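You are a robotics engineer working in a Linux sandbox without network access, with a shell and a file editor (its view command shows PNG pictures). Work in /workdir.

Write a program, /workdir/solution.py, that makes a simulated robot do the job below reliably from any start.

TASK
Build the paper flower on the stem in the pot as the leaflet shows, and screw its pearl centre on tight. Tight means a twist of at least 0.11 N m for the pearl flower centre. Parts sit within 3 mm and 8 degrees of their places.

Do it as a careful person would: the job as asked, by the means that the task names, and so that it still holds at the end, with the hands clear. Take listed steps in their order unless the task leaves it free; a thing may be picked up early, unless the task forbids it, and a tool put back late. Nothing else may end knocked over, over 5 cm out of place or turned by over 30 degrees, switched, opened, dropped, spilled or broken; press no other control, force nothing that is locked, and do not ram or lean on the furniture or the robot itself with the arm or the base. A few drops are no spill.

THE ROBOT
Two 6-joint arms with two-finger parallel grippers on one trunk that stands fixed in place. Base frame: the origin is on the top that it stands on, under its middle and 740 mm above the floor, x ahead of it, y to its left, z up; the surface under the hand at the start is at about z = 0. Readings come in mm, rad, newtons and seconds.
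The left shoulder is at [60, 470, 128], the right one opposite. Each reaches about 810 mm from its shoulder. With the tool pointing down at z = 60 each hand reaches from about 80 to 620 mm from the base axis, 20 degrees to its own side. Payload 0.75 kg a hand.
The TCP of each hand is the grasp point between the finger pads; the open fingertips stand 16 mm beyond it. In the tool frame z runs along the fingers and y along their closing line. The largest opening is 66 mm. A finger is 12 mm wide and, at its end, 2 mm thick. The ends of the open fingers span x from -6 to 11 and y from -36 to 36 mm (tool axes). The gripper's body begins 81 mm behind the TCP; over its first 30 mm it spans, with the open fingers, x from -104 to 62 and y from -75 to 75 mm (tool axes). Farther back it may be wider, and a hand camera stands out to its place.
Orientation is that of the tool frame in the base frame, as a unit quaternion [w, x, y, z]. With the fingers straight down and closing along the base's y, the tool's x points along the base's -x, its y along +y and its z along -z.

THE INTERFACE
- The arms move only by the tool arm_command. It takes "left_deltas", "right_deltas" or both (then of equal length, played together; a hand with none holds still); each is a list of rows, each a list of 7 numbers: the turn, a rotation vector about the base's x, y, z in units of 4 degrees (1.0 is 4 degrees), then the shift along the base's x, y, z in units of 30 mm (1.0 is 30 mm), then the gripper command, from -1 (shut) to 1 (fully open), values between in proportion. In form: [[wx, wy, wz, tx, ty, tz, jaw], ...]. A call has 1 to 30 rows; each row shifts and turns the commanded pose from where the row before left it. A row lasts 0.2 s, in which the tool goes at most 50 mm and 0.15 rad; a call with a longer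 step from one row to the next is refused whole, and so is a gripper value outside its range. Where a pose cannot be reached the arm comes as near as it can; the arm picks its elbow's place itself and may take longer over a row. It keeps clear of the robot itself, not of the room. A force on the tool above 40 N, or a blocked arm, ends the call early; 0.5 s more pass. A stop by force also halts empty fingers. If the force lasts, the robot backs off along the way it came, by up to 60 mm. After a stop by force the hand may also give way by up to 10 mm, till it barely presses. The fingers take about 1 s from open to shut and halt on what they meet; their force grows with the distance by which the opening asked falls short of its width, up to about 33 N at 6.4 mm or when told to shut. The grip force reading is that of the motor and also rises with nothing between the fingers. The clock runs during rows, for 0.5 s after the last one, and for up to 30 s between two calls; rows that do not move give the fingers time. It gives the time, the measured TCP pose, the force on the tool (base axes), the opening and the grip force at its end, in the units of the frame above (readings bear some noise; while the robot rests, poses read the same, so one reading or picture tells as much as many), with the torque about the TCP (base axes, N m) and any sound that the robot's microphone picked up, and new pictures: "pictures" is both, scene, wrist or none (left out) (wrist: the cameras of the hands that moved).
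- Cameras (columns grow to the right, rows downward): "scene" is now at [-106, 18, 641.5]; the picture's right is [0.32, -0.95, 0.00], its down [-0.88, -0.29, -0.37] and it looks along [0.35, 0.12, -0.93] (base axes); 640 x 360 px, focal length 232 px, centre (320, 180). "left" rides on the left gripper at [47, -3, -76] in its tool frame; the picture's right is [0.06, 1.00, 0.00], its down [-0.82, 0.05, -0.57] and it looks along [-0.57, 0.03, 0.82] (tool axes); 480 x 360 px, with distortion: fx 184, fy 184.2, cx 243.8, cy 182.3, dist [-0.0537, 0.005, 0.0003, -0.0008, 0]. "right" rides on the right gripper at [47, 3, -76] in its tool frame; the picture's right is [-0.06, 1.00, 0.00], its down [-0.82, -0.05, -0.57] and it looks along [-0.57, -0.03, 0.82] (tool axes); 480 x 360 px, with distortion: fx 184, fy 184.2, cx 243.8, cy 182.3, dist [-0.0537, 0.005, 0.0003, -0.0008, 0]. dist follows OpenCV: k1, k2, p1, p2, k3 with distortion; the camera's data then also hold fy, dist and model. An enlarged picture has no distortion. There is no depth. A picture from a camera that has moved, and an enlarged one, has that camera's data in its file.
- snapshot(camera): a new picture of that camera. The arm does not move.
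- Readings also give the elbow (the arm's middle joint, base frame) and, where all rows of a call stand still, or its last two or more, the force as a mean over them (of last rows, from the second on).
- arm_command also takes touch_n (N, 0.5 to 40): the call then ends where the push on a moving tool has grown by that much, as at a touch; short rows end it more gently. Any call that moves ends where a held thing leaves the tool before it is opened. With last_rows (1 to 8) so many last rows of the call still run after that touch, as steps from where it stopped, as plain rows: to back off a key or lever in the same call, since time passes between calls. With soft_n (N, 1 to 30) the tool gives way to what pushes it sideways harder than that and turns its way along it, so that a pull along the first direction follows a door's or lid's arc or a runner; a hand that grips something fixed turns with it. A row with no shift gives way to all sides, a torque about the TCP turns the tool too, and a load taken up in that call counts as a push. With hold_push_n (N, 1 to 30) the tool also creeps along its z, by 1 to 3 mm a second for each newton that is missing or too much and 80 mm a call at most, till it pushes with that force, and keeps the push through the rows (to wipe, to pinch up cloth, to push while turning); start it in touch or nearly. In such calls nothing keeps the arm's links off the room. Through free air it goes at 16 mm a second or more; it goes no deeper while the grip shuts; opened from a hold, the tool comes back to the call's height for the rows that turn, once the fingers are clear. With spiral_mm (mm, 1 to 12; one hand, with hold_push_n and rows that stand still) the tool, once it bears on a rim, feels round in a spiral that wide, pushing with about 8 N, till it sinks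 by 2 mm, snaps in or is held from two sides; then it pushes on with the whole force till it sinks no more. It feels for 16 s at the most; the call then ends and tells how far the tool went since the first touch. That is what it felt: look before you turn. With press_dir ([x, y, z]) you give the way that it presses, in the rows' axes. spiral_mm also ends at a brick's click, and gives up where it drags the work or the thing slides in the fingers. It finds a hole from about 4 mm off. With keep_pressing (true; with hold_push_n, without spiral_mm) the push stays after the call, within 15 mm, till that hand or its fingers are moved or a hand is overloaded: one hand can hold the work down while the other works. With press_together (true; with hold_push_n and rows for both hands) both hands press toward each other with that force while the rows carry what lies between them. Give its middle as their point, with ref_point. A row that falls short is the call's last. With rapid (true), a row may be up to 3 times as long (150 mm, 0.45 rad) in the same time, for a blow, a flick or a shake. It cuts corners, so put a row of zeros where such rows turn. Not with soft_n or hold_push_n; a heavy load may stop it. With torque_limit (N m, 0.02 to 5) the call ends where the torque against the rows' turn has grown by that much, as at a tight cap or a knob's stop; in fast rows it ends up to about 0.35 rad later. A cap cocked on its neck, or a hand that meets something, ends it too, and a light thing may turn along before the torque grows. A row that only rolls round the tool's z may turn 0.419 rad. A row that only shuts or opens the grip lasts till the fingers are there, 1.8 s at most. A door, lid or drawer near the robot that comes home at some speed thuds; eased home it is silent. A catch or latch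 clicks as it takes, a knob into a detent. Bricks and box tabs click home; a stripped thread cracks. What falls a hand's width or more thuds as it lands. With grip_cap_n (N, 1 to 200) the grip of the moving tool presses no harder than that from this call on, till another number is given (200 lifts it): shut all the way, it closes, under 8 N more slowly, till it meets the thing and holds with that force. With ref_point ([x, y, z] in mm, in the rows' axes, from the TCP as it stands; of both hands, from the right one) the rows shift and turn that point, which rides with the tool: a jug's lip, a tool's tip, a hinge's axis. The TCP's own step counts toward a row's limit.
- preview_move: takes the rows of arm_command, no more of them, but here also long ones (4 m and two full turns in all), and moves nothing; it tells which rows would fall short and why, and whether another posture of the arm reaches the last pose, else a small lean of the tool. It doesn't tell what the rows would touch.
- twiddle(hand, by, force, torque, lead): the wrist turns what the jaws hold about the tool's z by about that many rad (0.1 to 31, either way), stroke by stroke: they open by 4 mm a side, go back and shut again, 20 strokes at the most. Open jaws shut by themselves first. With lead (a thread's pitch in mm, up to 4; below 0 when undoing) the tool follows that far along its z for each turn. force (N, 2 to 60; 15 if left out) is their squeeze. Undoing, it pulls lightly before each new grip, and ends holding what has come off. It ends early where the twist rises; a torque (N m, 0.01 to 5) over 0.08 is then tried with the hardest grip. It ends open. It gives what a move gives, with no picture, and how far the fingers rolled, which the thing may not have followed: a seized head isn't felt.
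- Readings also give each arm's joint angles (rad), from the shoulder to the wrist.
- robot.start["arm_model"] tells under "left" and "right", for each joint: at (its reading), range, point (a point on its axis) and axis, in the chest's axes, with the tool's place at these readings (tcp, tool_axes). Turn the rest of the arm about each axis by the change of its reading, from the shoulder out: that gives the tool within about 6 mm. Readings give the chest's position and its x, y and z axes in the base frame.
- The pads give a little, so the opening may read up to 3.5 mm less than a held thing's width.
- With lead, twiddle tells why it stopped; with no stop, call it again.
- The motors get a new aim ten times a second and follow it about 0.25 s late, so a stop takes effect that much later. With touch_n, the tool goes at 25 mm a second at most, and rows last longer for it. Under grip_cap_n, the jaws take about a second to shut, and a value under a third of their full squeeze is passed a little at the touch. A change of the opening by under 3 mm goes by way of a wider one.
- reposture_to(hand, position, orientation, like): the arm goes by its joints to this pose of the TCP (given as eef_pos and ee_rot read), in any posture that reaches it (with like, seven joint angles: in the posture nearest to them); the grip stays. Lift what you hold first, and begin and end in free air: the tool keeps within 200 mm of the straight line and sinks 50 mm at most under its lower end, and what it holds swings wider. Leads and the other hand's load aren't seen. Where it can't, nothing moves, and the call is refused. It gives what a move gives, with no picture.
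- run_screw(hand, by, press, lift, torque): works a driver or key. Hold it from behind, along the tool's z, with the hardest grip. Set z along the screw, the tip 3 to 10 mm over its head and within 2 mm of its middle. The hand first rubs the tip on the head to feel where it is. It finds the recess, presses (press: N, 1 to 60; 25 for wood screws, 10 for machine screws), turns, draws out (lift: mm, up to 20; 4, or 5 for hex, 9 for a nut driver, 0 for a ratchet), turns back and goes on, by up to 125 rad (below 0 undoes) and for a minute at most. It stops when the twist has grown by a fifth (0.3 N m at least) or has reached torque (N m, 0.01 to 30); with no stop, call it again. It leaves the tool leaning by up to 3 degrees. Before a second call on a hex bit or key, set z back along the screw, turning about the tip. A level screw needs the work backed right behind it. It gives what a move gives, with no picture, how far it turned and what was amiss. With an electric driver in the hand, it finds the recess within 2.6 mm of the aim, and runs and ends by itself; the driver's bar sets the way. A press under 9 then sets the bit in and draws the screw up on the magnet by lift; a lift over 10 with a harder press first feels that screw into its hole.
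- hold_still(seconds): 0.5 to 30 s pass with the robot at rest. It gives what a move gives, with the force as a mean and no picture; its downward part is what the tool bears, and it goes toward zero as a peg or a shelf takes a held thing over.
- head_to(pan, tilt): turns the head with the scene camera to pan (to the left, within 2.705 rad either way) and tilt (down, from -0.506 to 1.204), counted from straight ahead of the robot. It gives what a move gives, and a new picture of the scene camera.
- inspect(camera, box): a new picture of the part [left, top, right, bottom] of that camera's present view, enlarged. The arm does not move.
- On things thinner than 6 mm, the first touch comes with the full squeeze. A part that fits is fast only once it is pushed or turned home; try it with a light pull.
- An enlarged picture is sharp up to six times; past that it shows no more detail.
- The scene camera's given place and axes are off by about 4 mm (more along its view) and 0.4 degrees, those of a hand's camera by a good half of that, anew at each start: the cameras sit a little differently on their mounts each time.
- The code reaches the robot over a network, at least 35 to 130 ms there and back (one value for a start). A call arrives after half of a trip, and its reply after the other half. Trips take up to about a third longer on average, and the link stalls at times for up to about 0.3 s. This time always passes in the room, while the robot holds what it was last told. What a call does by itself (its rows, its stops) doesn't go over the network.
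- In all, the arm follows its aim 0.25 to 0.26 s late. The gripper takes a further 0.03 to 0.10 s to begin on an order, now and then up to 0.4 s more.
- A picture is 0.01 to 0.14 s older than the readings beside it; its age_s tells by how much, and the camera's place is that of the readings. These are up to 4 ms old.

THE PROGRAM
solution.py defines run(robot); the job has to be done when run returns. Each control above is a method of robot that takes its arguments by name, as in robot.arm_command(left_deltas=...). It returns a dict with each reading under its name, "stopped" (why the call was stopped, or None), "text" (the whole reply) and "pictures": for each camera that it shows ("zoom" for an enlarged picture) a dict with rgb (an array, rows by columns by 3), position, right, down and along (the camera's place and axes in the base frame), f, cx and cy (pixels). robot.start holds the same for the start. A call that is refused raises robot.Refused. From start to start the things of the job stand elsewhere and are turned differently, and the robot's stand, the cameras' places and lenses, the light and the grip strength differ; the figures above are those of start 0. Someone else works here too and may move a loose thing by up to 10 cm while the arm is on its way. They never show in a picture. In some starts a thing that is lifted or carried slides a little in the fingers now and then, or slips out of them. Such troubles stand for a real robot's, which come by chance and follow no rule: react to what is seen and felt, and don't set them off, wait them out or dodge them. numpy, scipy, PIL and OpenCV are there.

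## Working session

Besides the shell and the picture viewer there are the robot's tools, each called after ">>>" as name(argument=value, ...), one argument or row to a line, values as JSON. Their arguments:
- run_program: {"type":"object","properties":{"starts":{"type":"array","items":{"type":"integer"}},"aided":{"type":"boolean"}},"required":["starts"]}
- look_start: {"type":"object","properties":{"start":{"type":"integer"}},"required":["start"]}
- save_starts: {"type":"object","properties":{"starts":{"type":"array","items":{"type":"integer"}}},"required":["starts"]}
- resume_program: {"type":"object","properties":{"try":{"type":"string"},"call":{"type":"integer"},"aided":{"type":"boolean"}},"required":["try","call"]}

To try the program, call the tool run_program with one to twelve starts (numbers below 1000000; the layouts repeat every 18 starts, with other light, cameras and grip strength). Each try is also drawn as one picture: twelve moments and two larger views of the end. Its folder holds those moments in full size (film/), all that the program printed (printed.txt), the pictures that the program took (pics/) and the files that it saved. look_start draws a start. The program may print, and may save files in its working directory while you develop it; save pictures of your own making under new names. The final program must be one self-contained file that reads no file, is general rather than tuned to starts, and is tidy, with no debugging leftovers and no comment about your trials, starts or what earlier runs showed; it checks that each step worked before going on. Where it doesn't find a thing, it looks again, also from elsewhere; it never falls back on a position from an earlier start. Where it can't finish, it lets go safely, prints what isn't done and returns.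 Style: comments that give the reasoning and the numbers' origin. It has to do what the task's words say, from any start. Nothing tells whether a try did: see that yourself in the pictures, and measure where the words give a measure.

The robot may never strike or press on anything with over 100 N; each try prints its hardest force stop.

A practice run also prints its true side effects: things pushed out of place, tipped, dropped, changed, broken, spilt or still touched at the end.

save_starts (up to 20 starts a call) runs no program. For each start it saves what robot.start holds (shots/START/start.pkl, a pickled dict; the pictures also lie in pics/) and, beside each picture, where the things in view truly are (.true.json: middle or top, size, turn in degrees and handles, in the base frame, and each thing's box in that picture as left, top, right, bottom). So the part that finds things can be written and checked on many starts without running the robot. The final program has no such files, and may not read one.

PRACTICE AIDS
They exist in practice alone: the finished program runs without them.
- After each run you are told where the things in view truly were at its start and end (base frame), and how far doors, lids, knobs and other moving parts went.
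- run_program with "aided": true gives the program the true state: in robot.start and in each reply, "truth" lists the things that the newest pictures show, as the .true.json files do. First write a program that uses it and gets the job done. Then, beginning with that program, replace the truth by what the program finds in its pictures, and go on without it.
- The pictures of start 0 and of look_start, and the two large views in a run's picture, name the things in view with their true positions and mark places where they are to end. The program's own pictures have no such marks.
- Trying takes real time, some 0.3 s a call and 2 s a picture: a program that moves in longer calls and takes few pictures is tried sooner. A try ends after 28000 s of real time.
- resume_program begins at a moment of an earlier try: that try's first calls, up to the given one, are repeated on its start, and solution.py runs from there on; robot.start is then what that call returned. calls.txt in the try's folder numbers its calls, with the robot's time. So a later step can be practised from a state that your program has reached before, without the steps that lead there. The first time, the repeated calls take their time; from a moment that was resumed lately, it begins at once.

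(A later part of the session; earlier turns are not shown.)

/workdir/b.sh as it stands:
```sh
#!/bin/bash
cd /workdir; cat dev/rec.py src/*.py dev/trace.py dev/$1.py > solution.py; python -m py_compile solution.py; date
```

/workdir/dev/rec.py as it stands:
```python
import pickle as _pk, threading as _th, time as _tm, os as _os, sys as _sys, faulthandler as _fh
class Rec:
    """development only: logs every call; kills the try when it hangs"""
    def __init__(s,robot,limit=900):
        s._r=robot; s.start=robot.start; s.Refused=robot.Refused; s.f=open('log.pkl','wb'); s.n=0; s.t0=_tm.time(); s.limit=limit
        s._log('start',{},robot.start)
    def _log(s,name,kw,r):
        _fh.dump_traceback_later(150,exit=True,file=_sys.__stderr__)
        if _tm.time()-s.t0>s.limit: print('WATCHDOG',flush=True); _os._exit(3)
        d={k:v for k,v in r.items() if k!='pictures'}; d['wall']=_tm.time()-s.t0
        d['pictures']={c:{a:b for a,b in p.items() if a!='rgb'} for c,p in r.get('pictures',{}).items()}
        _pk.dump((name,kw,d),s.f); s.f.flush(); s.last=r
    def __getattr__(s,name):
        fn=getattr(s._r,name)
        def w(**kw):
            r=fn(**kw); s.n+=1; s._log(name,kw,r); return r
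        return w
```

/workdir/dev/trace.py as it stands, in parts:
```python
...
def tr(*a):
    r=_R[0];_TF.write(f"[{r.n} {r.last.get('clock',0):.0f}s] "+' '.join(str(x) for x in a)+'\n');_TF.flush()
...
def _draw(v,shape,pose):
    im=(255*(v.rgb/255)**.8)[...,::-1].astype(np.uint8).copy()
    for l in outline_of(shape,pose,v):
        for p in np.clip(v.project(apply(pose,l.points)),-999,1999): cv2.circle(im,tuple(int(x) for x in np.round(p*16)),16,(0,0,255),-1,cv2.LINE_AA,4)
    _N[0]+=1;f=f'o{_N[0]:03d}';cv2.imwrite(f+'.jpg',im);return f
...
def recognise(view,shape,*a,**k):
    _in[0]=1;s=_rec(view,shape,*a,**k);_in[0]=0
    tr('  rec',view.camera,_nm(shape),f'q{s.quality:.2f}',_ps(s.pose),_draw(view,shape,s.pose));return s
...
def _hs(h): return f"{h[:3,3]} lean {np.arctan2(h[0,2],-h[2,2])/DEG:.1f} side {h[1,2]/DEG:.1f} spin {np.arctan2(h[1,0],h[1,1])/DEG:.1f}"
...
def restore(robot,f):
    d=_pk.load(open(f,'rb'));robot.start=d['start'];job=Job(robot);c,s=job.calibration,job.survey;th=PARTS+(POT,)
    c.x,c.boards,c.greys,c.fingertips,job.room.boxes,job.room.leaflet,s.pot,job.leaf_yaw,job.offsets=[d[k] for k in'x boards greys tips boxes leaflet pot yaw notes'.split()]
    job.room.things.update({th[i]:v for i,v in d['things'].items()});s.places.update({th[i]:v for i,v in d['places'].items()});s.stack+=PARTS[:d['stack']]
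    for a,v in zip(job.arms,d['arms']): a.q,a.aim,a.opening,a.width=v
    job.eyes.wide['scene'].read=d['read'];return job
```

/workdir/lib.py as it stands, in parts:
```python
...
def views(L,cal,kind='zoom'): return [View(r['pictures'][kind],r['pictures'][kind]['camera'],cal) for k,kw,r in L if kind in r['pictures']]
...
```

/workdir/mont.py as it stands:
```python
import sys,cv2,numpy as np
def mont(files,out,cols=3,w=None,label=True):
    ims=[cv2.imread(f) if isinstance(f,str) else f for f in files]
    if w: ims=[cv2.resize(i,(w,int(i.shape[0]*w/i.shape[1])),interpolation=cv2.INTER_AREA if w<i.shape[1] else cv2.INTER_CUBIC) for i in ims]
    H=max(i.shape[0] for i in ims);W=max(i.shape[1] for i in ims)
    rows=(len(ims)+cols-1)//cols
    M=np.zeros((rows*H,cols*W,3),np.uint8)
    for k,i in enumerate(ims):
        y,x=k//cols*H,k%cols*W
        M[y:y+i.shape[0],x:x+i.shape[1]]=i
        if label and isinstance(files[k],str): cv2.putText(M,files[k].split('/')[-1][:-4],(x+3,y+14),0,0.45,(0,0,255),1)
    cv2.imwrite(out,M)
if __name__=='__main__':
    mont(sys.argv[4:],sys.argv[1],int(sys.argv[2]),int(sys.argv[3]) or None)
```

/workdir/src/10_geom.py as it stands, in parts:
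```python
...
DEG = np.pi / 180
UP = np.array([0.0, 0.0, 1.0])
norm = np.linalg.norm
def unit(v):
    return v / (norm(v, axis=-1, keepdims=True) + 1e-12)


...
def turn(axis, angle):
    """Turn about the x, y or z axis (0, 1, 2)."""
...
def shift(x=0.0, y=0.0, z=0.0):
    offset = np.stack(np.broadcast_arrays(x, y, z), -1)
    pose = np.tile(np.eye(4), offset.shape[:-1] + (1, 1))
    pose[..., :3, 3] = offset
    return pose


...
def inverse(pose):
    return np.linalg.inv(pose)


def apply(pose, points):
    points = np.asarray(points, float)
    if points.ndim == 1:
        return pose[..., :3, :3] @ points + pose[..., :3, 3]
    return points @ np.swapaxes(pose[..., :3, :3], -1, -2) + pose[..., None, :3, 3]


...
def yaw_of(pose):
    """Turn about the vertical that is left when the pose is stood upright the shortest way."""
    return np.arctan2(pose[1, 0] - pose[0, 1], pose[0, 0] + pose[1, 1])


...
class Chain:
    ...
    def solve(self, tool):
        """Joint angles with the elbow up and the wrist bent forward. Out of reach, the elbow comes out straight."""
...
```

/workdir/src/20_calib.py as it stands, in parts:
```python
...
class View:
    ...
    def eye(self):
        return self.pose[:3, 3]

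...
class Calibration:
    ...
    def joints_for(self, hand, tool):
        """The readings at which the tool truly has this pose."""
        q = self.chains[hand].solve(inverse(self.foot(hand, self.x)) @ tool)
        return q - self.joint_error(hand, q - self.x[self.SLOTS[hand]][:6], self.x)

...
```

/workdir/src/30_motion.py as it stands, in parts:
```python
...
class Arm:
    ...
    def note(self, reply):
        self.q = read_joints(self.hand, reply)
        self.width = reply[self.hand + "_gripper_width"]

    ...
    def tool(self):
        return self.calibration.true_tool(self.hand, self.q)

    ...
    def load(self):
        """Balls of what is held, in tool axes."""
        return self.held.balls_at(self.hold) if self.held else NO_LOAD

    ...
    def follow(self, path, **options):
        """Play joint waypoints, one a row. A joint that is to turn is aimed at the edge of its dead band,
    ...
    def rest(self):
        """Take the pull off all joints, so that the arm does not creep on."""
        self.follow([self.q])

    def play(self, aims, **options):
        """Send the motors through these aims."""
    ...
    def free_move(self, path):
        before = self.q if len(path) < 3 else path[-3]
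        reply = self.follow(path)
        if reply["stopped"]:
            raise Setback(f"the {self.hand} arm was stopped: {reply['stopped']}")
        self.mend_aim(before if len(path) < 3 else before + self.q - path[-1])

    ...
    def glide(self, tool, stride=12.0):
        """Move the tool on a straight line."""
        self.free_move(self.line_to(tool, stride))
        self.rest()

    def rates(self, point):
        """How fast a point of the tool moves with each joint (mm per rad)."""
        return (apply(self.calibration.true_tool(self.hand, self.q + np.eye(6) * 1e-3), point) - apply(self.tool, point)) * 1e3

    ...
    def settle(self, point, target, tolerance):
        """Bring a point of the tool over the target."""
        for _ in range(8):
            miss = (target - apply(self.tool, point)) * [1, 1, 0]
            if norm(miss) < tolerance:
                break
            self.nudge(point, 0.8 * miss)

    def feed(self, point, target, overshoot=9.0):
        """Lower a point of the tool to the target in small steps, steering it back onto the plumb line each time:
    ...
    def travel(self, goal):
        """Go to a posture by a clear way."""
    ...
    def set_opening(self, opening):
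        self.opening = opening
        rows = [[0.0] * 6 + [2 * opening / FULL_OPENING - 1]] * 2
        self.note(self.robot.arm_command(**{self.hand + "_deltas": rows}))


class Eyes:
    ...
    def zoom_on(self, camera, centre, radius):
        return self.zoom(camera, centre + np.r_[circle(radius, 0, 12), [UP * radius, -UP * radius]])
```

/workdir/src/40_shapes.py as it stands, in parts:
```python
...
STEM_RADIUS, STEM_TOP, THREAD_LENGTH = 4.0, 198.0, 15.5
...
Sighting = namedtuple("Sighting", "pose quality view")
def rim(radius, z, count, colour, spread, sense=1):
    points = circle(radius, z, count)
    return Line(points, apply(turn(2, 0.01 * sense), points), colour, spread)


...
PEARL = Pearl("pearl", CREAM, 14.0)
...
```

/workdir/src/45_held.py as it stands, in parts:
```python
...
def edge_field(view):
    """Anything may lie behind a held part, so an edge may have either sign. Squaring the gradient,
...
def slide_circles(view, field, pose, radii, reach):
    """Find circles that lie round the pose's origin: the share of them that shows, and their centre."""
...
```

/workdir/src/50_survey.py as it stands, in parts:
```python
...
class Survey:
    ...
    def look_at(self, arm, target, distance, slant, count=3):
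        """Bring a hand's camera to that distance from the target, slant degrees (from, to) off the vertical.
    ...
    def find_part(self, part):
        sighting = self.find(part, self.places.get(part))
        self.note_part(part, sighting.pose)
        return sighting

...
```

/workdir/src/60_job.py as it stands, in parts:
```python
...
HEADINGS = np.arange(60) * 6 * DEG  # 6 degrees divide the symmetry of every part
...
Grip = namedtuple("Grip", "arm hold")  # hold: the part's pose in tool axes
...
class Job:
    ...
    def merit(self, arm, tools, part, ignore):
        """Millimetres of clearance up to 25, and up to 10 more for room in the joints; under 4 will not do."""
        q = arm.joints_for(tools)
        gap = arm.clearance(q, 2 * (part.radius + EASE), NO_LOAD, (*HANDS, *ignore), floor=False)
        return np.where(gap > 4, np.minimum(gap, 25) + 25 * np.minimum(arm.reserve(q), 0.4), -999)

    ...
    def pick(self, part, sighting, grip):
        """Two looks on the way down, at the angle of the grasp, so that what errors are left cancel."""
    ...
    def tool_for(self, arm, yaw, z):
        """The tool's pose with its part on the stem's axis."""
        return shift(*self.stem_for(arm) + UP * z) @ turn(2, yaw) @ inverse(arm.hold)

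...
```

View /tmp/m.png

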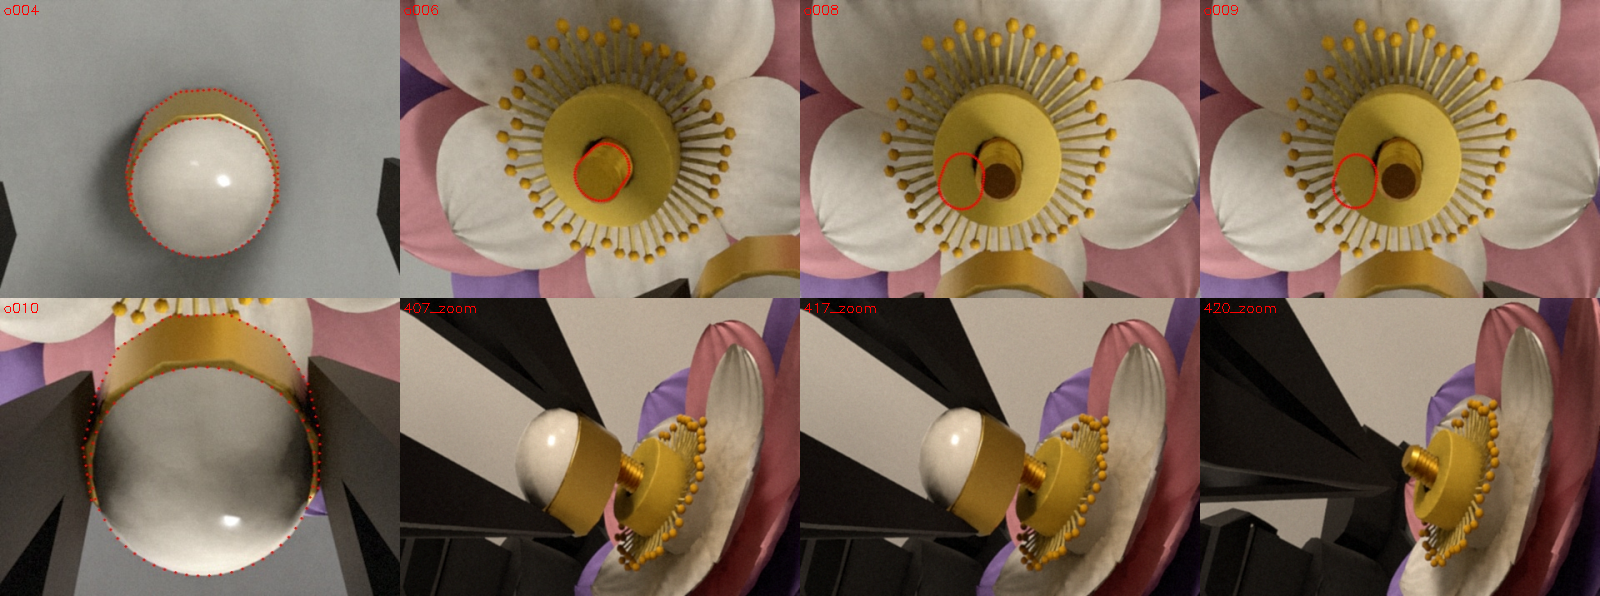

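```bash
cd /workdir && cat >> src/45_held.py <<'E'


def triangulate(views, centre, radius, reach):
    """The centre of a level circle that shows within reach of this one in all views."""
    shares, across = [], []
    for view in views:
        share, point = slide_circles(view, edge_field(view), shift(*centre), [radius], reach)
        ray = unit(point - view.eye)
        shares.append(share)
        across.append(np.eye(3) - np.outer(ray, ray))
    centre = np.linalg.solve(sum(across), sum(flatten @ view.eye for flatten, view in zip(across, views)))
    stray = max(norm(flatten @ (centre - view.eye)) for flatten, view in zip(across, views))
    return Sighting(shift(*centre), np.median(shares) * (stray < 1), views[0])
E
cat >> dev/trace.py <<'E'
_tri=triangulate
class _Ci:
    def __init__(s,r): s.r=r
    def lines(s,eye): return [rim(s.r,0,20,0,0)]
def triangulate(vs,c,r,reach):
    s=_tri(vs,c,r,reach);tr('  tri',r,f'q{s.quality:.2f}',s.pose[:3,3],*[_draw(v,_Ci(r),s.pose) for v in vs]);return s
def T(job,tag,cam='scene'):
    job.eyes.zoom_on(cam,job.survey.pot+UP*195,40)
    tr('TRUTH',tag,'; '.join(f"{t['name'].split()[0]} {t['centre'][:2] if t['name'][:2] in('we','pe') else ''} z{t['foot_top_z'][0]} y{t['yaw']:.0f} t{t['tilt']}" for t in job.robot.last['truth'] if t['name'].split()[0] in('pearl','yellow','weighted','small','pink','large')))
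def txt(r): return [l for l in r['text'].split('\n') if not l.startswith(('left','chest','head','right','clock'))]
E
cat > dev/t8.py <<'E'
def run(robot):
    robot=_R[0]=Rec(robot,900);job=restore(robot,'/workdir/runs/016_start1/state_7.pkl');sv=job.survey
    part=PEARL;s=sv.find_part(part);arm=job.arms[1]
    holds=shift(0,0,16)@turn(1,np.pi)@turn(2,(np.arange(12)*30+15)*DEG)@shift(z=-2.5)
    m=np.min([job.merit(arm,shift(z=z)@s.pose@inverse(holds),part,(part,)) for z in(0,30,70)],0)
    job.pick(part,s,Grip(arm,holds[m.argmax()]))
    yaws=HEADINGS;q=arm.joints_for(job.tool_for(arm,yaws,STEM_TOP));yaw=yaws[abs(q[:,5]).argmin()]
    vs=[]
    for side in (1,-1,0):
        t=job.tool_for(arm,yaw,STEM_TOP+14)@shift(-20,30*side,0)
        arm.travel(arm.joints_for(t)) if side==1 else arm.glide(t)
        vs.insert(0,job.eyes.zoom_on(arm.hand,sv.pot+UP*192,18))
    c=triangulate(vs,sv.pot+UP*187.4,12,8).pose[:3,3];c=triangulate(vs,c,12,2).pose[:3,3]
    foot=triangulate(vs,c+UP*10.6,3.1,1.5).pose[:3,3]-UP*STEM_TOP;job.offsets[arm.hand]=foot-sv.pot
    pose=arm.tool@arm.hold;v=job.eyes.zoom_on(arm.hand,apply(pose,UP*12),20);f=recognise(v,part,[pose],5,[.02,.02,.05,2,2,2]);arm.hold=inverse(arm.tool)@f.pose;tr(_hs(arm.hold))
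    arm.glide(job.tool_for(arm,yaw,STEM_TOP+8),4)
    sv.look_at(job.arms[0],sv.pot+UP*195,230,(68,78),10);T(job,'hover','left')
    p=arm.hold[:3,3];arm.settle(p,foot,.4);arm.feed(p,foot+UP*(STEM_TOP-10),6);T(job,'fed','left')
    _pk.dump((arm.hold,arm.q,arm.aim,foot,job.arms[0].q),open('fed.pkl','wb'));tr('FED')
    for by in (3.14,6.3,12.6,20,20,10):
        r=robot.twiddle(hand=arm.hand,by=by,lead=1.25,torque=0.16);arm.note(r);tr(by,r['stopped'],txt(r),r['right_wrist_torque'],apply(arm.tool,p)-foot);T(job,'tw','left')
        if r['stopped']:break
E
./b.sh t8
```

```text
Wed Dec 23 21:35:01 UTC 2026
```

>>> resume_program(
  try="016_start1",
  call=340,
  aided=true,
)

```text
start 1: the program ran to its end; ended at 595 s after 53 calls; force stops 0; side effects: fl centre is still touched; picture: runs/018_start1/film.png
truly, at the start (base frame, mm): weighted flower pot middle [238.0, -17.0, 99.0], turned -1.0 degrees; green paper leaf pair middle [452.0, -240.0, 18.0], turned -68.0 degrees; green stem sleeve middle [473.0, 9.0, 23.0], turned 54.0 degrees; teal paper calyx middle [300.0, -328.0, 12.0], turned 83.0 degrees; large purple petal ring middle [490.0, 313.0, 21.0], turned 32.0 degrees; pink petal ring middle [263.0, 135.0, 18.0], turned -114.0 degrees; small white petal ring middle [141.0, -229.0, 7.0], turned 82.0 degrees; yellow stamen ring middle [416.0, -50.0, 6.0], turned -86.0 degrees; pearl flower centre middle [107.0, -97.0, 12.0], turned 26.0 degrees; leaf board middle [343.0, -235.0, 3.0], turned -90.0 degrees; petal board middle [346.0, 256.0, 3.0], turned -93.0 degrees; flower leaflet middle [624.0, -20.0, 133.0], turned -91.0 degrees; orange t-shirt middle [297.0, 537.0, 40.0], its own corners (two of the hem, then the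 upper outer ends) [[378.0, 557.0, 11.0], [298.0, 570.0, 6.0], [224.0, 604.0, 6.0], [329.0, 459.0, 11.0]], the middle of its top edge [217.0, 499.0, 16.0], 19% lying open
truly, at the end (base frame, mm): weighted flower pot middle [239.0, -17.0, 99.0], turned -1.0 degrees; green paper leaf pair middle [239.0, -18.0, 82.0], turned 179.0 degrees; large purple petal ring middle [239.0, -17.0, 154.0], turned 89.0 degrees; pink petal ring middle [239.0, -17.0, 162.0], turned -126.0 degrees; small white petal ring middle [240.0, -14.0, 170.0], turned 72.0 degrees; yellow stamen ring middle [239.0, -17.0, 181.0], turned -97.0 degrees; pearl flower centre middle [238.0, -17.0, 206.0], turned -162.0 degrees; petal board middle [346.0, 256.0, 3.0], turned -93.0 degrees; flower leaflet middle [624.0, -20.0, 133.0], turned -91.0 degrees; leaf board middle [343.0, -235.0, 3.0], turned -90.0 degrees
```

```bash
cd /workdir && sed -n '/ pick /,$p' runs/018_start1/trace.txt | cut -c1-420;  ./py mont.py /tmp/m.png 5 360 runs/018_start1/o01[2345].jpg $(ls runs/018_start1/pics/*zoom.png | tail -n +8 | head -6)
```

```text
[11 487s] pick [-0.2  0.  17.7] lean 0.1 side -0.1 spin 15.3
[15 494s] glide right to [273.3  -9.  229.7] miss [-1.6 -1.2  4.9] F[-5.9, -12.8, -8.3]
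[18 496s] glide right to [245.3   1.9 229.7] miss [-1.   0.8 -2.1] F[-3.8, -12.1, -8.1]
[19 0s]   tri 12 q0.62 [238.6 -18.1 186.2] o006 o007 o008
[19 0s]   tri 12 q0.70 [238.5 -18.1 186.7] o009 o010 o011
[19 0s]   tri 3.1 q0.98 [238.3 -17.7 198.9] o012 o013 o014
[20 0s]   rec right pearl q0.71 [244.9   1.7 206.6] ax[1.7 3.2] tilt 3.6 yaw 84.5 o015
[20 0s] [ 0.6 -0.9 20.9] lean -3.2 side -0.4 spin 15.8
[22 500s] glide right to [237.1 -17.8 227.8] miss [0.3 0.5 1.5] F[-3.3, -7.9, -6.9]
[24 0s] TRUTH hover weighted [238.0, -17.0] z0.0 y-1 t0; large  z139.0 y89 t0; pink  z151.0 y-126 t0; small  z163.0 y72 t0; yellow  z175.0 y-97 t0; pearl [239.0, -17.0] z208.0 y114 t1
[29 508s] settle miss [ -0.3  -0.  208.9]
[48 526s] feed False -0.3,-0.0,12/-0 1.2,1.6,9/0 -0.6,0.6,7/1 -1.0,-0.7,6/1 0.1,-0.2,1/-0 0.7,0.2,-1/-0 0.4,0.6,-3/0 -0.4,1.0,-4/0 0.4,0.2,-4/2 -0.6,0.5,-3/2 -0.4,0.9,-3/4 0.4,0.1,-3/4 0.4,0.1,-4/5 0.2,0.2,-4/6 0.2,0.2,-4/8 0.2,0.1,-3/7 0.1,-0.2,-3/6 -0.1,0.6,-4/5 -0.0,0.8,-4/7 -0.1,0.5,-3/0
[49 0s] TRUTH fed weighted [239.0, -17.0] z0.0 y-1 t0; large  z139.0 y89 t0; pink  z151.0 y-126 t0; small  z163.0 y72 t0; yellow  z175.0 y-97 t0; pearl [238.0, -17.0] z194.0 y114 t0
[49 0s] FED
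[50 544s] 3.14 None ['fingers rolled: 3.142', 'strokes: 3'] [-0.16, 0.1, 0.01] [ -1.2   2.3 196.3]
[51 0s] TRUTH tw weighted [239.0, -17.0] z0.0 y0 t0; large  z139.0 y89 t0; pink  z151.0 y-126 t0; small  z163.0 y72 t0; yellow  z175.0 y-97 t0; pearl [239.0, -17.0] z194.0 y-66 t0
[52 595s] 6.3 the arm has no room for the strokes ['fingers rolled: 1.728', 'strokes: 4', 'stopped: the arm has no room for the strokes'] [-0.17, 0.06, 0.02] [ -1.6   2.8 190.1]
[53 0s] TRUTH tw weighted [239.0, -17.0] z0.0 y-1 t0; large  z139.0 y89 t0; pink  z151.0 y-126 t0; small  z163.0 y72 t0; yellow  z175.0 y-97 t0; pearl [238.0, -17.0] z193.0 y-162 t0
```

View /tmp/m.png

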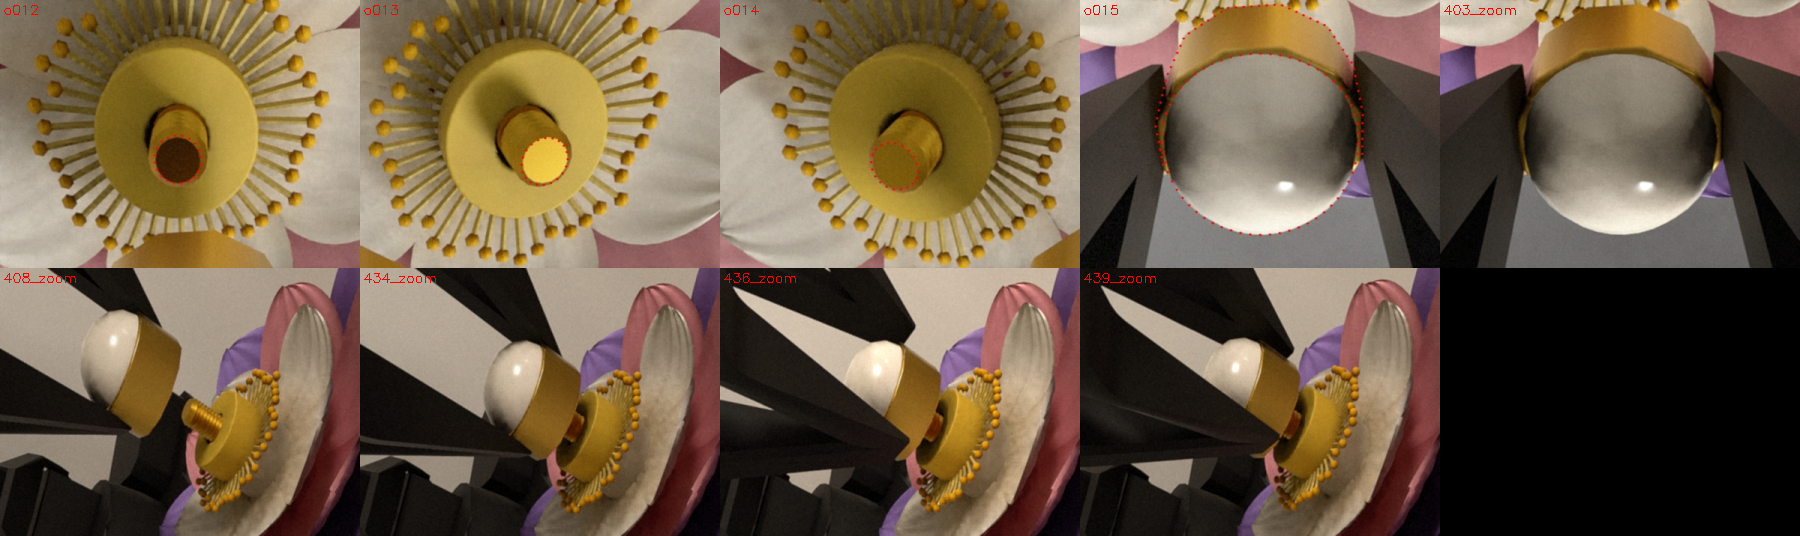

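```bash
cd /workdir && tail -6 runs/018_start1/calls.txt | cut -c1-150; cat > dev/t9.py <<'E'
def run(robot):
    robot=_R[0]=Rec(robot,900);job=restore(robot,'/workdir/runs/016_start1/state_7.pkl');sv=job.survey;arm=job.arms[1]
    arm.hold,arm.q,arm.aim,foot,job.arms[0].q=_pk.load(open('/workdir/runs/018_start1/fed.pkl','rb'));arm.held=PEARL;arm.opening=0;p=np.array([0,0,18.5])
    def rep(tag,r): tr(tag,r['stopped'],txt(r),f"q6 {arm.q[5]:.3f} lag {1000*(arm.aim-arm.q)[5]:.1f} Tz {r['right_wrist_torque'][2]} w {arm.width}",apply(arm.tool,p)-foot,r['right_force'])
    def roll(by,step=.14,down=0,**k):
        n=int(abs(by)/step)+1;d=np.zeros(6);d[5]=by;d[1]=-down/arm.rates(p)[1,2]
        return arm.follow(arm.q+np.linspace(0,1,n+1)[1:,None]*d,**k)
    arm.rest();done=False
    for s in range(14):
        if s: arm.set_opening(40);roll(-240*DEG);arm.set_opening(0)
        for i in range(2 if s else 1):
            r=roll(120*DEG,down=.45,torque_limit=.06);rep('roll',r)
            if r['stopped']: done=True;break
        T(job,s,'left')
        if done:break
    _pk.dump((arm.q,arm.aim),open('seat.pkl','wb'));tr('SEAT')
    for i in range(40):
        r=arm.play([arm.aim+np.eye(6)[5]*.04]*2);rep('step',r)
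        if i%8==7: T(job,i,'left')
E
./b.sh t9
```

```text
388 526.5 s arm_command
389 526.6 s inspect
390 543.7 s twiddle
391 543.8 s inspect
392 594.6 s twiddle
393 594.7 s inspect
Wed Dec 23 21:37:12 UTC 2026
```

>>> resume_program(
  try="018_start1",
  call=389,
  aided=true,
)

```text
start 1: the program ran to its end; ended at 630 s after 69 calls; force stops 0; side effects: none; picture: runs/019_start1/film.png
truly, at the start (base frame, mm): weighted flower pot middle [238.0, -17.0, 99.0], turned -1.0 degrees; green paper leaf pair middle [452.0, -240.0, 18.0], turned -68.0 degrees; green stem sleeve middle [473.0, 9.0, 23.0], turned 54.0 degrees; teal paper calyx middle [300.0, -328.0, 12.0], turned 83.0 degrees; large purple petal ring middle [490.0, 313.0, 21.0], turned 32.0 degrees; pink petal ring middle [263.0, 135.0, 18.0], turned -114.0 degrees; small white petal ring middle [141.0, -229.0, 7.0], turned 82.0 degrees; yellow stamen ring middle [416.0, -50.0, 6.0], turned -86.0 degrees; pearl flower centre middle [107.0, -97.0, 12.0], turned 26.0 degrees; leaf board middle [343.0, -235.0, 3.0], turned -90.0 degrees; petal board middle [346.0, 256.0, 3.0], turned -93.0 degrees; flower leaflet middle [624.0, -20.0, 133.0], turned -91.0 degrees; orange t-shirt middle [297.0, 537.0, 40.0], its own corners (two of the hem, then the upper outer ends) [[378.0, 557.0, 11.0], [298.0, 570.0, 6.0], [224.0, 604.0, 6.0], [329.0, 459.0, 11.0]], the middle of its top edge [217.0, 499.0, 16.0], 19% lying open
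truly, at the end (base frame, mm): weighted flower pot middle [238.0, -20.0, 99.0], turned -6.0 degrees; green paper leaf pair middle [238.0, -20.0, 82.0], turned 174.0 degrees; large purple petal ring middle [238.0, -20.0, 154.0], turned 84.0 degrees; pink petal ring middle [238.0, -20.0, 162.0], turned -131.0 degrees; small white petal ring middle [239.0, -17.0, 170.0], turned 67.0 degrees; yellow stamen ring middle [238.0, -20.0, 181.0], turned -103.0 degrees; pearl flower centre middle [238.0, -20.0, 204.0], turned 80.0 degrees; petal board middle [346.0, 256.0, 3.0], turned -93.0 degrees; flower leaflet middle [624.0, -20.0, 133.0], turned -91.0 degrees; leaf board middle [343.0, -235.0, 3.0], turned -90.0 degrees
```

```bash
cd /workdir && cut -c1-220 runs/019_start1/trace.txt
```

```text
[2 534s] roll None [] q6 2.122 lag 9.9 Tz 0.06 w 26.2 [ -0.5   0.6 198.2] [2.0, 4.6, 2.8]
[3 0s] TRUTH 0 weighted [238.0, -17.0] z0.0 y-1 t0; large  z139.0 y88 t0; pink  z151.0 y-126 t0; small  z163.0 y71 t0; yellow  z175.0 y-98 t0; pearl [238.0, -17.0] z194.0 y-6 t0
[4 535s] set_opening 40 -> 40.0 0.0N
[7 544s] set_opening 0 -> 26.2 31.7N
[8 549s] roll None [] q6 0.024 lag 6.9 Tz 0.02 w 26.0 [ -1.1   0.6 199.1] [-1.1, -2.4, -0.1]
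[9 552s] roll None [] q6 2.119 lag 5.9 Tz 0.05 w 26.2 [ -1.8   1.1 199.1] [0.7, 1.4, 0.2]
[10 0s] TRUTH 1 weighted [239.0, -17.0] z0.0 y-1 t0; large  z139.0 y88 t0; pink  z151.0 y-126 t0; small  z163.0 y71 t0; yellow  z175.0 y-99 t0; pearl [238.0, -18.0] z193.0 y114 t0
[11 554s] set_opening 40 -> 40.0 0.1N
[14 562s] set_opening 0 -> 26.0 32.6N
[15 568s] roll None [] q6 0.017 lag 10.9 Tz 0.01 w 26.0 [ -1.2   0.3 202.2] [-3.4, -9.8, -7.7]
[16 572s] roll None [] q6 2.107 lag 10.9 Tz 0.02 w 26.0 [ -1.7  -1.1 202.2] [-1.5, -7.1, -2.5]
[17 0s] TRUTH 2 weighted [238.0, -19.0] z0.0 y-5 t0; large  z138.0 y84 t0; pink  z150.0 y-130 t0; small  z163.0 y67 t0; yellow  z175.0 y-103 t0; pearl [238.0, -18.0] z192.0 y-125 t0
[18 573s] set_opening 40 -> 40.0 0.0N
[21 582s] set_opening 0 -> 23.1 32.1N
[22 588s] roll None [] q6 0.009 lag 11.9 Tz 0.09 w 22.7 [ -1.3  -1.2 203.8] [-2.2, -9.2, -1.7]
[23 590s] roll stopped in row 8 (right hand): the held thing left the tool; the commanded pose is now the measured one ['stopped in row 8 (right hand): the held thing left the tool; the commanded pose is now the measured
[24 0s] TRUTH 3 weighted [238.0, -20.0] z0.0 y-6 t0; large  z139.0 y84 t0; pink  z151.0 y-131 t0; small  z163.0 y67 t0; yellow  z175.0 y-103 t0; pearl [238.0, -20.0] z192.0 y80 t0
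[24 0s] SEAT
[25 591s] step None [] q6 0.853 lag 22.5 Tz 0.02 w 0.0 [ -1.   -1.5 213.2] [3.5, 8.6, 4.8]
[26 592s] step None [] q6 0.897 lag 18.5 Tz 0.06 w 0.0 [ -1.   -1.5 213.2] [2.9, 6.3, 5.5]
[27 593s] step None [] q6 0.935 lag 20.5 Tz 0.03 w 0.0 [ -1.6  -2.5 213.2] [-1.8, -4.6, -2.1]
[28 594s] step None [] q6 0.969 lag 26.5 Tz 0.02 w 0.0 [ -1.6  -2.5 213.2] [-3.4, -6.8, -4.2]
[29 595s] step None [] q6 1.016 lag 19.5 Tz 0.01 w 0.0 [ -0.8  -1.6 213.2] [-2.9, -6.4, -3.9]
[30 596s] step None [] q6 1.052 lag 23.5 Tz 0.06 w 0.0 [ -0.6  -2.2 215.2] [-3.3, -11.2, -6.1]
[31 597s] step None [] q6 1.096 lag 19.5 Tz 0.02 w 0.0 [ -0.4  -1.6 215.2] [0.0, 2.2, 1.7]
[32 598s] step None [] q6 1.134 lag 21.5 Tz 0.05 w 0.0 [ -1.   -1.6 215.2] [-0.3, -3.3, -2.0]
[33 0s] TRUTH 7 weighted [238.0, -20.0] z0.0 y-6 t0; large  z139.0 y84 t0; pink  z151.0 y-131 t0; small  z163.0 y67 t0; yellow  z175.0 y-103 t0; pearl [238.0, -20.0] z192.0 y80 t0
[34 599s] step None [] q6 1.176 lag 19.5 Tz 0.05 w 0.0 [ -0.8  -1.6 215.2] [-0.3, -0.2, -0.2]
[35 600s] step None [] q6 1.216 lag 19.5 Tz 0.03 w 0.0 [ -1.3  -1.4 215.3] [0.1, -1.0, 0.0]
[36 601s] step None [] q6 1.260 lag 15.5 Tz 0.06 w 0.0 [ -1.5  -1.8 215.3] [-4.3, -10.5, -6.2]
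[37 602s] step None [] q6 1.293 lag 22.5 Tz 0.08 w 0.0 [ -1.6  -2.6 215.9] [-4.8, -13.8, -8.3]
[38 603s] step None [] q6 1.337 lag 18.5 Tz -0.01 w 0.0 [ -1.1  -1.2 215.9] [3.1, 8.3, 7.2]
[39 604s] step None [] q6 1.374 lag 21.5 Tz 0.02 w 0.0 [ -1.3  -1.8 214.9] [-0.4, -4.0, -2.0]
[40 605s] step None [] q6 1.415 lag 20.5 Tz 0.08 w 0.0 [ -1.2  -2.7 215.5] [-5.7, -13.4, -9.0]
[41 606s] step None [] q6 1.456 lag 19.5 Tz 0.02 w 0.0 [ -1.3  -3.1 216.1] [-3.1, -10.4, -6.6]
[42 0s] TRUTH 15 weighted [238.0, -20.0] z0.0 y-6 t0; large  z139.0 y84 t0; pink  z151.0 y-131 t0; small  z163.0 y67 t0; yellow  z175.0 y-103 t0; pearl [238.0, -20.0] z192.0 y80 t0
[43 607s] step None [] q6 1.497 lag 18.5 Tz 0.05 w 0.0 [ -1.2  -2.8 217.5] [-4.4, -10.9, -5.3]
[44 608s] step None [] q6 1.532 lag 23.5 Tz 0.02 w 0.0 [ -0.4  -3.1 217.6] [-2.5, -7.0, -2.4]
[45 609s] step None [] q6 1.578 lag 17.5 Tz -0.01 w 0.0 [ -1.2  -2.8 217.5] [-2.7, -7.4, -2.9]
[46 610s] step None [] q6 1.614 lag 21.5 Tz 0.05 w 0.0 [ -0.6  -2.2 218.1] [-1.8, -7.4, -2.8]
[47 611s] step None [] q6 1.658 lag 17.5 Tz 0.02 w 0.0 [ -0.5  -1.9 217.7] [1.1, 0.9, 1.9]
[48 612s] step None [] q6 1.702 lag 13.5 Tz 0.02 w 0.0 [ -1.6  -2.7 217.7] [0.1, -2.8, 0.0]
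[49 613s] step None [] q6 1.733 lag 22.5 Tz -0.01 w 0.0 [ -1.1  -2.1 217.7] [-3.5, -8.7, -3.2]
[50 614s] step None [] q6 1.775 lag 20.5 Tz 0.04 w 0.0 [ -0.5  -2.3 217.8] [0.9, 1.0, 4.0]
[51 0s] TRUTH 23 weighted [238.0, -20.0] z0.0 y-6 t0; large  z139.0 y84 t0; pink  z151.0 y-131 t0; small  z163.0 y67 t0; yellow  z175.0 y-103 t0; pearl [238.0, -20.0] z192.0 y80 t0
[52 615s] step None [] q6 1.817 lag 18.5 Tz 0.0 w 0.0 [ -1.2  -2.4 217.2] [-2.6, -6.6, -1.7]
[53 616s] step None [] q6 1.862 lag 13.5 Tz 0.02 w 0.0 [ -1.3  -3.1 217.1] [-5.9, -16.3, -8.7]
[54 617s] step None [] q6 1.897 lag 18.5 Tz 0.02 w 0.0 [ -1.7  -2.8 217.7] [-5.8, -14.4, -8.5]
[55 618s] step None [] q6 1.939 lag 16.5 Tz 0.0 w 0.0 [ -1.7  -2.7 217.2] [-2.7, -4.7, -2.5]
[56 619s] step None [] q6 1.979 lag 16.5 Tz 0.04 w 0.0 [ -1.9  -2.7 217.2] [-1.9, -6.3, -1.7]
[57 620s] step None [] q6 2.016 lag 19.5 Tz 0.01 w 0.0 [ -1.6  -2.5 217.2] [2.2, 4.4, 3.5]
[58 621s] step None [] q6 2.056 lag 19.5 Tz 0.02 w 0.0 [ -1.7  -2.8 217.4] [-3.7, -13.4, -5.2]
[59 622s] step None [] q6 2.100 lag 15.5 Tz 0.05 w 0.0 [ -1.3  -3.  217.4] [-3.7, -8.5, -4.2]
[60 0s] TRUTH 31 weighted [238.0, -20.0] z0.0 y-6 t0; large  z139.0 y84 t0; pink  z151.0 y-131 t0; small  z163.0 y67 t0; yellow  z175.0 y-103 t0; pearl [238.0, -20.0] z192.0 y80 t0
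[61 623s] step None [] q6 2.136 lag 19.5 Tz -0.04 w 0.0 [ -1.9  -2.6 217.2] [-3.1, -6.5, -2.7]
[62 624s] step None [] q6 2.178 lag 17.5 Tz 0.04 w 0.0 [ -1.5  -2.3 217.2] [0.7, 0.8, 2.5]
[63 625s] step None [] q6 2.217 lag 18.5 Tz 0.01 w 0.0 [ -1.9  -3.4 217.3] [-5.4, -13.1, -6.4]
[64 626s] step None [] q6 2.258 lag 17.5 Tz 0.05 w 0.0 [ -1.4  -3.1 217.8] [-5.8, -15.4, -8.8]
[65 627s] step None [] q6 2.297 lag 18.5 Tz 0.02 w 0.0 [ -1.2  -2.7 217.8] [0.4, 1.6, 3.0]
[66 628s] step None [] q6 2.337 lag 18.5 Tz 0.03 w 0.0 [ -1.1  -2.5 216.8] [-1.6, -4.6, -1.6]
[67 629s] step None [] q6 2.379 lag 16.5 Tz 0.06 w 0.0 [ -1.4  -3.2 217.1] [-2.6, -8.6, -3.3]
[68 630s] step None [] q6 2.410 lag 25.5 Tz -0.01 w 0.0 [ -2.  -3. 217.] [-1.8, -6.8, -1.9]
[69 0s] TRUTH 39 weighted [238.0, -20.0] z0.0 y-6 t0; large  z139.0 y84 t0; pink  z151.0 y-131 t0; small  z163.0 y67 t0; yellow  z175.0 y-103 t0; pearl [238.0, -20.0] z192.0 y80 t0
```

```bash
cd /workdir && cat > dev/t9.py <<'E'
def run(robot):
    robot=_R[0]=Rec(robot,900);job=restore(robot,'/workdir/runs/016_start1/state_7.pkl');sv=job.survey;arm=job.arms[1]
    arm.hold,arm.q,arm.aim,foot,job.arms[0].q=_pk.load(open('/workdir/runs/018_start1/fed.pkl','rb'));arm.held=PEARL;arm.opening=0
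    def rep(tag,r): tr(tag,(r['stopped'] or '')[:200],f"q6 {arm.q[5]:.3f} lag {1000*(arm.aim-arm.q)[5]:.1f} Tz {r['right_wrist_torque'][2]} w {arm.width}",(arm.tool@hold)[:3,3]-c)
    pose=arm.tool@arm.hold;y0=yaw_of(pose);c=np.r_[foot[:2],194.5]
    hold=shift(0,0,16)@turn(1,np.pi)@turn(2,15*DEG)@shift(z=-1.5)
    def arc(a,b): return arm.joints_for(shift(*c)@turn(2,y0+np.linspace(a,b,int(abs(a-b)/7.5)+1)[1:]*DEG)@inverse(hold))
    arm.rest();a=0
    for s in range(12):
        arm.set_opening(40);arm.free_move(arc(a,120));arm.rest()
        v=job.eyes.zoom_on(arm.hand,c+UP*12,22);f=recognise(v,PEARL,[shift(*c)@turn(2,y0)],5,[1e-3,1e-3,.1,3,3,.01]);c=f.pose[:3,3].copy()
        arm.glide(shift(*c)@turn(2,y0+120*DEG)@inverse(hold));arm.settle(hold[:3,3],c,.4)
        arm.set_opening(0)
        r=arm.follow(arc(120,-90),torque_limit=.06);rep('roll',r);a=-90;c[2]-=1.25*210/360
        T(job,s,'left')
        if r['stopped']: break
    _pk.dump((arm.q,arm.aim,c),open('seat.pkl','wb'));tr('SEAT')
    for i in range(24):
        r=arm.play([arm.aim+np.eye(6)[5]*.03]*2);rep('step',r)
        if i%6==5: T(job,i,'left')
E
./b.sh t9
```

```text
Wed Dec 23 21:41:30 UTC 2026
```

>>> resume_program(
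  try="018_start1",
  call=389,
  aided=true,
)

```text
start 1: the program ran to its end; ended at 671 s after 89 calls; force stops 0; side effects: fl centre is still touched; picture: runs/020_start1/film.png
truly, at the start (base frame, mm): weighted flower pot middle [238.0, -17.0, 99.0], turned -1.0 degrees; green paper leaf pair middle [452.0, -240.0, 18.0], turned -68.0 degrees; green stem sleeve middle [473.0, 9.0, 23.0], turned 54.0 degrees; teal paper calyx middle [300.0, -328.0, 12.0], turned 83.0 degrees; large purple petal ring middle [490.0, 313.0, 21.0], turned 32.0 degrees; pink petal ring middle [263.0, 135.0, 18.0], turned -114.0 degrees; small white petal ring middle [141.0, -229.0, 7.0], turned 82.0 degrees; yellow stamen ring middle [416.0, -50.0, 6.0], turned -86.0 degrees; pearl flower centre middle [107.0, -97.0, 12.0], turned 26.0 degrees; leaf board middle [343.0, -235.0, 3.0], turned -90.0 degrees; petal board middle [346.0, 256.0, 3.0], turned -93.0 degrees; flower leaflet middle [624.0, -20.0, 133.0], turned -91.0 degrees; orange t-shirt middle [297.0, 537.0, 40.0], its own corners (two of the hem, then the upper outer ends) [[378.0, 557.0, 11.0], [298.0, 570.0, 6.0], [224.0, 604.0, 6.0], [329.0, 459.0, 11.0]], the middle of its top edge [217.0, 499.0, 16.0], 19% lying open
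truly, at the end (base frame, mm): weighted flower pot middle [238.0, 8.0, 101.0], turned -28.0 degrees; green paper leaf pair middle [238.0, 7.0, 84.0], turned 152.0 degrees; green stem sleeve middle [239.0, 8.0, 106.0], turned -16.0 degrees; teal paper calyx middle [239.0, 14.0, 134.0], turned 97.0 degrees; large purple petal ring middle [239.0, 10.0, 155.0], turned 61.0 degrees; pink petal ring middle [239.0, 11.0, 164.0], turned -153.0 degrees; small white petal ring middle [241.0, 13.0, 172.0], turned 44.0 degrees; yellow stamen ring middle [239.0, 11.0, 182.0], turned -126.0 degrees; pearl flower centre middle [238.0, 12.0, 206.0], turned 66.0 degrees; petal board middle [346.0, 256.0, 3.0], turned -93.0 degrees; flower leaflet middle [624.0, -20.0, 133.0], turned -91.0 degrees; leaf board middle [343.0, -235.0, 3.0], turned -90.0 degrees
```

```bash
cd /workdir && grep -v "set_op\|settle" runs/020_start1/trace.txt | cut -c1-260 
```

```text
[5 0s]   rec right pearl q0.47 [238.3 -16.3 194.5] ax[-0.  0.] tilt 0.0 yaw 90.5 o001
[7 536s] glide right to [238.3 -16.3 212. ] miss [0.1 1.  2.2] F[4.5, 13.0, 6.3]
[13 552s] roll  q6 1.578 lag 13.7 Tz 0.03 w 26.2 [-1.7  0.4  0.6]
[14 0s] TRUTH 0 weighted [238.0, -17.0] z0.0 y-1 t0; large  z139.0 y88 t0; pink  z151.0 y-126 t0; small  z163.0 y71 t0; yellow  z175.0 y-98 t0; pearl [238.0, -17.0] z194.0 y-96 t0
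[18 0s]   rec right pearl q0.23 [244.2 -13.5 193.8] ax[ 0. -0.] tilt 0.0 yaw 84.8 o002
[20 562s] glide right to [244.2 -13.5 211.3] miss [ 0.1 -0.1  0.3] F[-0.6, -2.8, -2.7]
[22 574s] roll  q6 1.576 lag 6.5 Tz 0.02 w 24.6 [-6.8  1.1  1.8]
[23 0s] TRUTH 1 weighted [242.0, -12.0] z-2.0 y-13 t3; large  z136.0 y77 t3; pink  z149.0 y-138 t3; small  z162.0 y60 t3; yellow  z175.0 y-110 t3; pearl [247.0, -15.0] z194.0 y55 t3
[27 0s]   rec right pearl q0.31 [243.9  -9.3 193. ] ax[0. 0.] tilt 0.0 yaw 85.5 o003
[29 584s] glide right to [243.9  -9.3 210.5] miss [-0.6 -0.2  1.6] F[-4.9, -10.0, -6.6]
[37 602s] roll  q6 1.569 lag 17.2 Tz 0.08 w 24.4 [-5.9  1.8  4.3]
[38 0s] TRUTH 2 weighted [242.0, -5.0] z-2.0 y-22 t4; large  z136.0 y68 t4; pink  z149.0 y-146 t4; small  z162.0 y51 t4; yellow  z175.0 y-120 t4; pearl [247.0, -10.0] z194.0 y-66 t4
[42 0s]   rec right pearl q0.21 [244.2  -3.5 192.3] ax[0. 0.] tilt 0.0 yaw 82.3 o004
[44 612s] glide right to [244.2  -3.5 209.8] miss [-0.2 -0.3  2. ] F[4.2, 9.9, 5.2]
[46 621s] roll  q6 1.581 lag 9.1 Tz 0.01 w 24.2 [-5.4  4.2  2.7]
[47 0s] TRUTH 3 weighted [243.0, 0.0] z-1.0 y-25 t3; large  z137.0 y64 t3; pink  z149.0 y-150 t3; small  z162.0 y47 t3; yellow  z175.0 y-123 t3; pearl [248.0, -2.0] z193.0 y159 t3
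[51 0s]   rec right pearl q0.37 [243.8   2.  191.6] ax[ 0. -0.] tilt 0.0 yaw 86.9 o005
[53 632s] glide right to [243.8   2.  209.1] miss [1.4 0.3 3.2] F[-1.5, -6.2, -3.6]
[60 648s] roll stopped in row 23 (right hand): the held thing left the tool; the commanded pose is now the measured one q6 0.740 lag 6.5 Tz -0.04 w 0.0 [-5.6  0.1 12.1]
[61 0s] TRUTH 4 weighted [244.0, 8.0] z-3.0 y-28 t5; large  z134.0 y61 t5; pink  z149.0 y-153 t5; small  z161.0 y44 t5; yellow  z175.0 y-126 t5; pearl [252.0, 13.0] z193.0 y65 t5
[61 0s] SEAT
[62 649s] step  q6 0.766 lag 10.5 Tz 0.03 w 0.0 [-6.3  0.2 12.5]
[63 650s] step  q6 0.794 lag 12.5 Tz 0.04 w 0.0 [-7.7 -0.8 12.8]
[64 651s] step  q6 0.826 lag 10.5 Tz 0.02 w 0.0 [-7.7 -0.8 12.8]
[65 652s] step  q6 0.860 lag 6.5 Tz 0.02 w 0.0 [-8.1 -0.6 12.8]
[66 653s] step  q6 0.885 lag 11.5 Tz 0.06 w 0.0 [-7.7 -0.8 12.8]
[67 654s] step  q6 0.916 lag 10.5 Tz 0.07 w 0.0 [-8.1 -0.6 12.8]
[68 0s] TRUTH 5 weighted [243.0, 8.0] z-3.0 y-28 t4; large  z134.0 y61 t4; pink  z149.0 y-153 t4; small  z162.0 y44 t4; yellow  z175.0 y-126 t4; pearl [250.0, 12.0] z193.0 y65 t4
[69 655s] step  q6 0.946 lag 10.5 Tz 0.04 w 0.0 [-8.1 -0.4 12.8]
[70 656s] step  q6 0.976 lag 10.5 Tz 0.04 w 0.0 [-7.7 -0.7 13.8]
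[71 657s] step  q6 1.005 lag 11.5 Tz 0.0 w 0.0 [-8.1 -1.8 14.4]
[72 658s] step  q6 1.040 lag 6.5 Tz 0.03 w 0.0 [-7.3 -1.4 15. ]
[73 658s] step  q6 1.066 lag 10.5 Tz 0.02 w 0.0 [-7.3 -1.4 15. ]
[74 660s] step  q6 1.100 lag 6.5 Tz 0.07 w 0.0 [-6.7 -1.  14. ]
[75 0s] TRUTH 11 weighted [243.0, 8.0] z-3.0 y-28 t4; large  z135.0 y61 t4; pink  z149.0 y-153 t4; small  z162.0 y44 t4; yellow  z175.0 y-126 t4; pearl [249.0, 13.0] z193.0 y65 t4
[76 660s] step  q6 1.126 lag 10.5 Tz -0.01 w 0.0 [-6.7 -1.  14. ]
[77 662s] step  q6 1.162 lag 4.5 Tz 0.0 w 0.0 [-7.4 -1.6 13.9]
[78 662s] step  q6 1.192 lag 4.5 Tz 0.0 w 0.0 [-6.4 -1.5 13.9]
[79 664s] step  q6 1.220 lag 6.5 Tz 0.05 w 0.0 [-4.4 -3.5 16. ]
[80 664s] step  q6 1.250 lag 6.5 Tz 0.02 w 0.0 [-4.  -3.6 16. ]
[81 665s] step  q6 1.279 lag 7.5 Tz 0.04 w 0.0 [-3.7 -3.2 16.6]
[82 0s] TRUTH 17 weighted [238.0, 8.0] z-1.0 y-28 t2; large  z137.0 y61 t2; pink  z149.0 y-153 t2; small  z162.0 y44 t2; yellow  z175.0 y-126 t2; pearl [238.0, 12.0] z193.0 y66 t2
[83 666s] step  q6 1.307 lag 9.5 Tz -0.01 w 0.0 [-4.1 -3.8 16.6]
[84 667s] step  q6 1.340 lag 6.5 Tz 0.03 w 0.0 [-3.6 -3.  17.5]
[85 668s] step  q6 1.368 lag 8.5 Tz 0.03 w 0.0 [-3.9 -3.4 17.4]
[86 669s] step  q6 1.396 lag 10.5 Tz 0.02 w 0.0 [-4.1 -3.8 17.4]
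[87 670s] step  q6 1.429 lag 7.5 Tz 0.04 w 0.0 [-3.  -2.8 17. ]
[88 671s] step  q6 1.452 lag 14.5 Tz 0.07 w 0.0 [-3.7 -3.4 17. ]
[89 0s] TRUTH 23 weighted [238.0, 8.0] z-1.0 y-28 t2; large  z137.0 y61 t2; pink  z149.0 y-153 t2; small  z162.0 y44 t2; yellow  z175.0 y-126 t2; pearl [238.0, 12.0] z193.0 y66 t2
```

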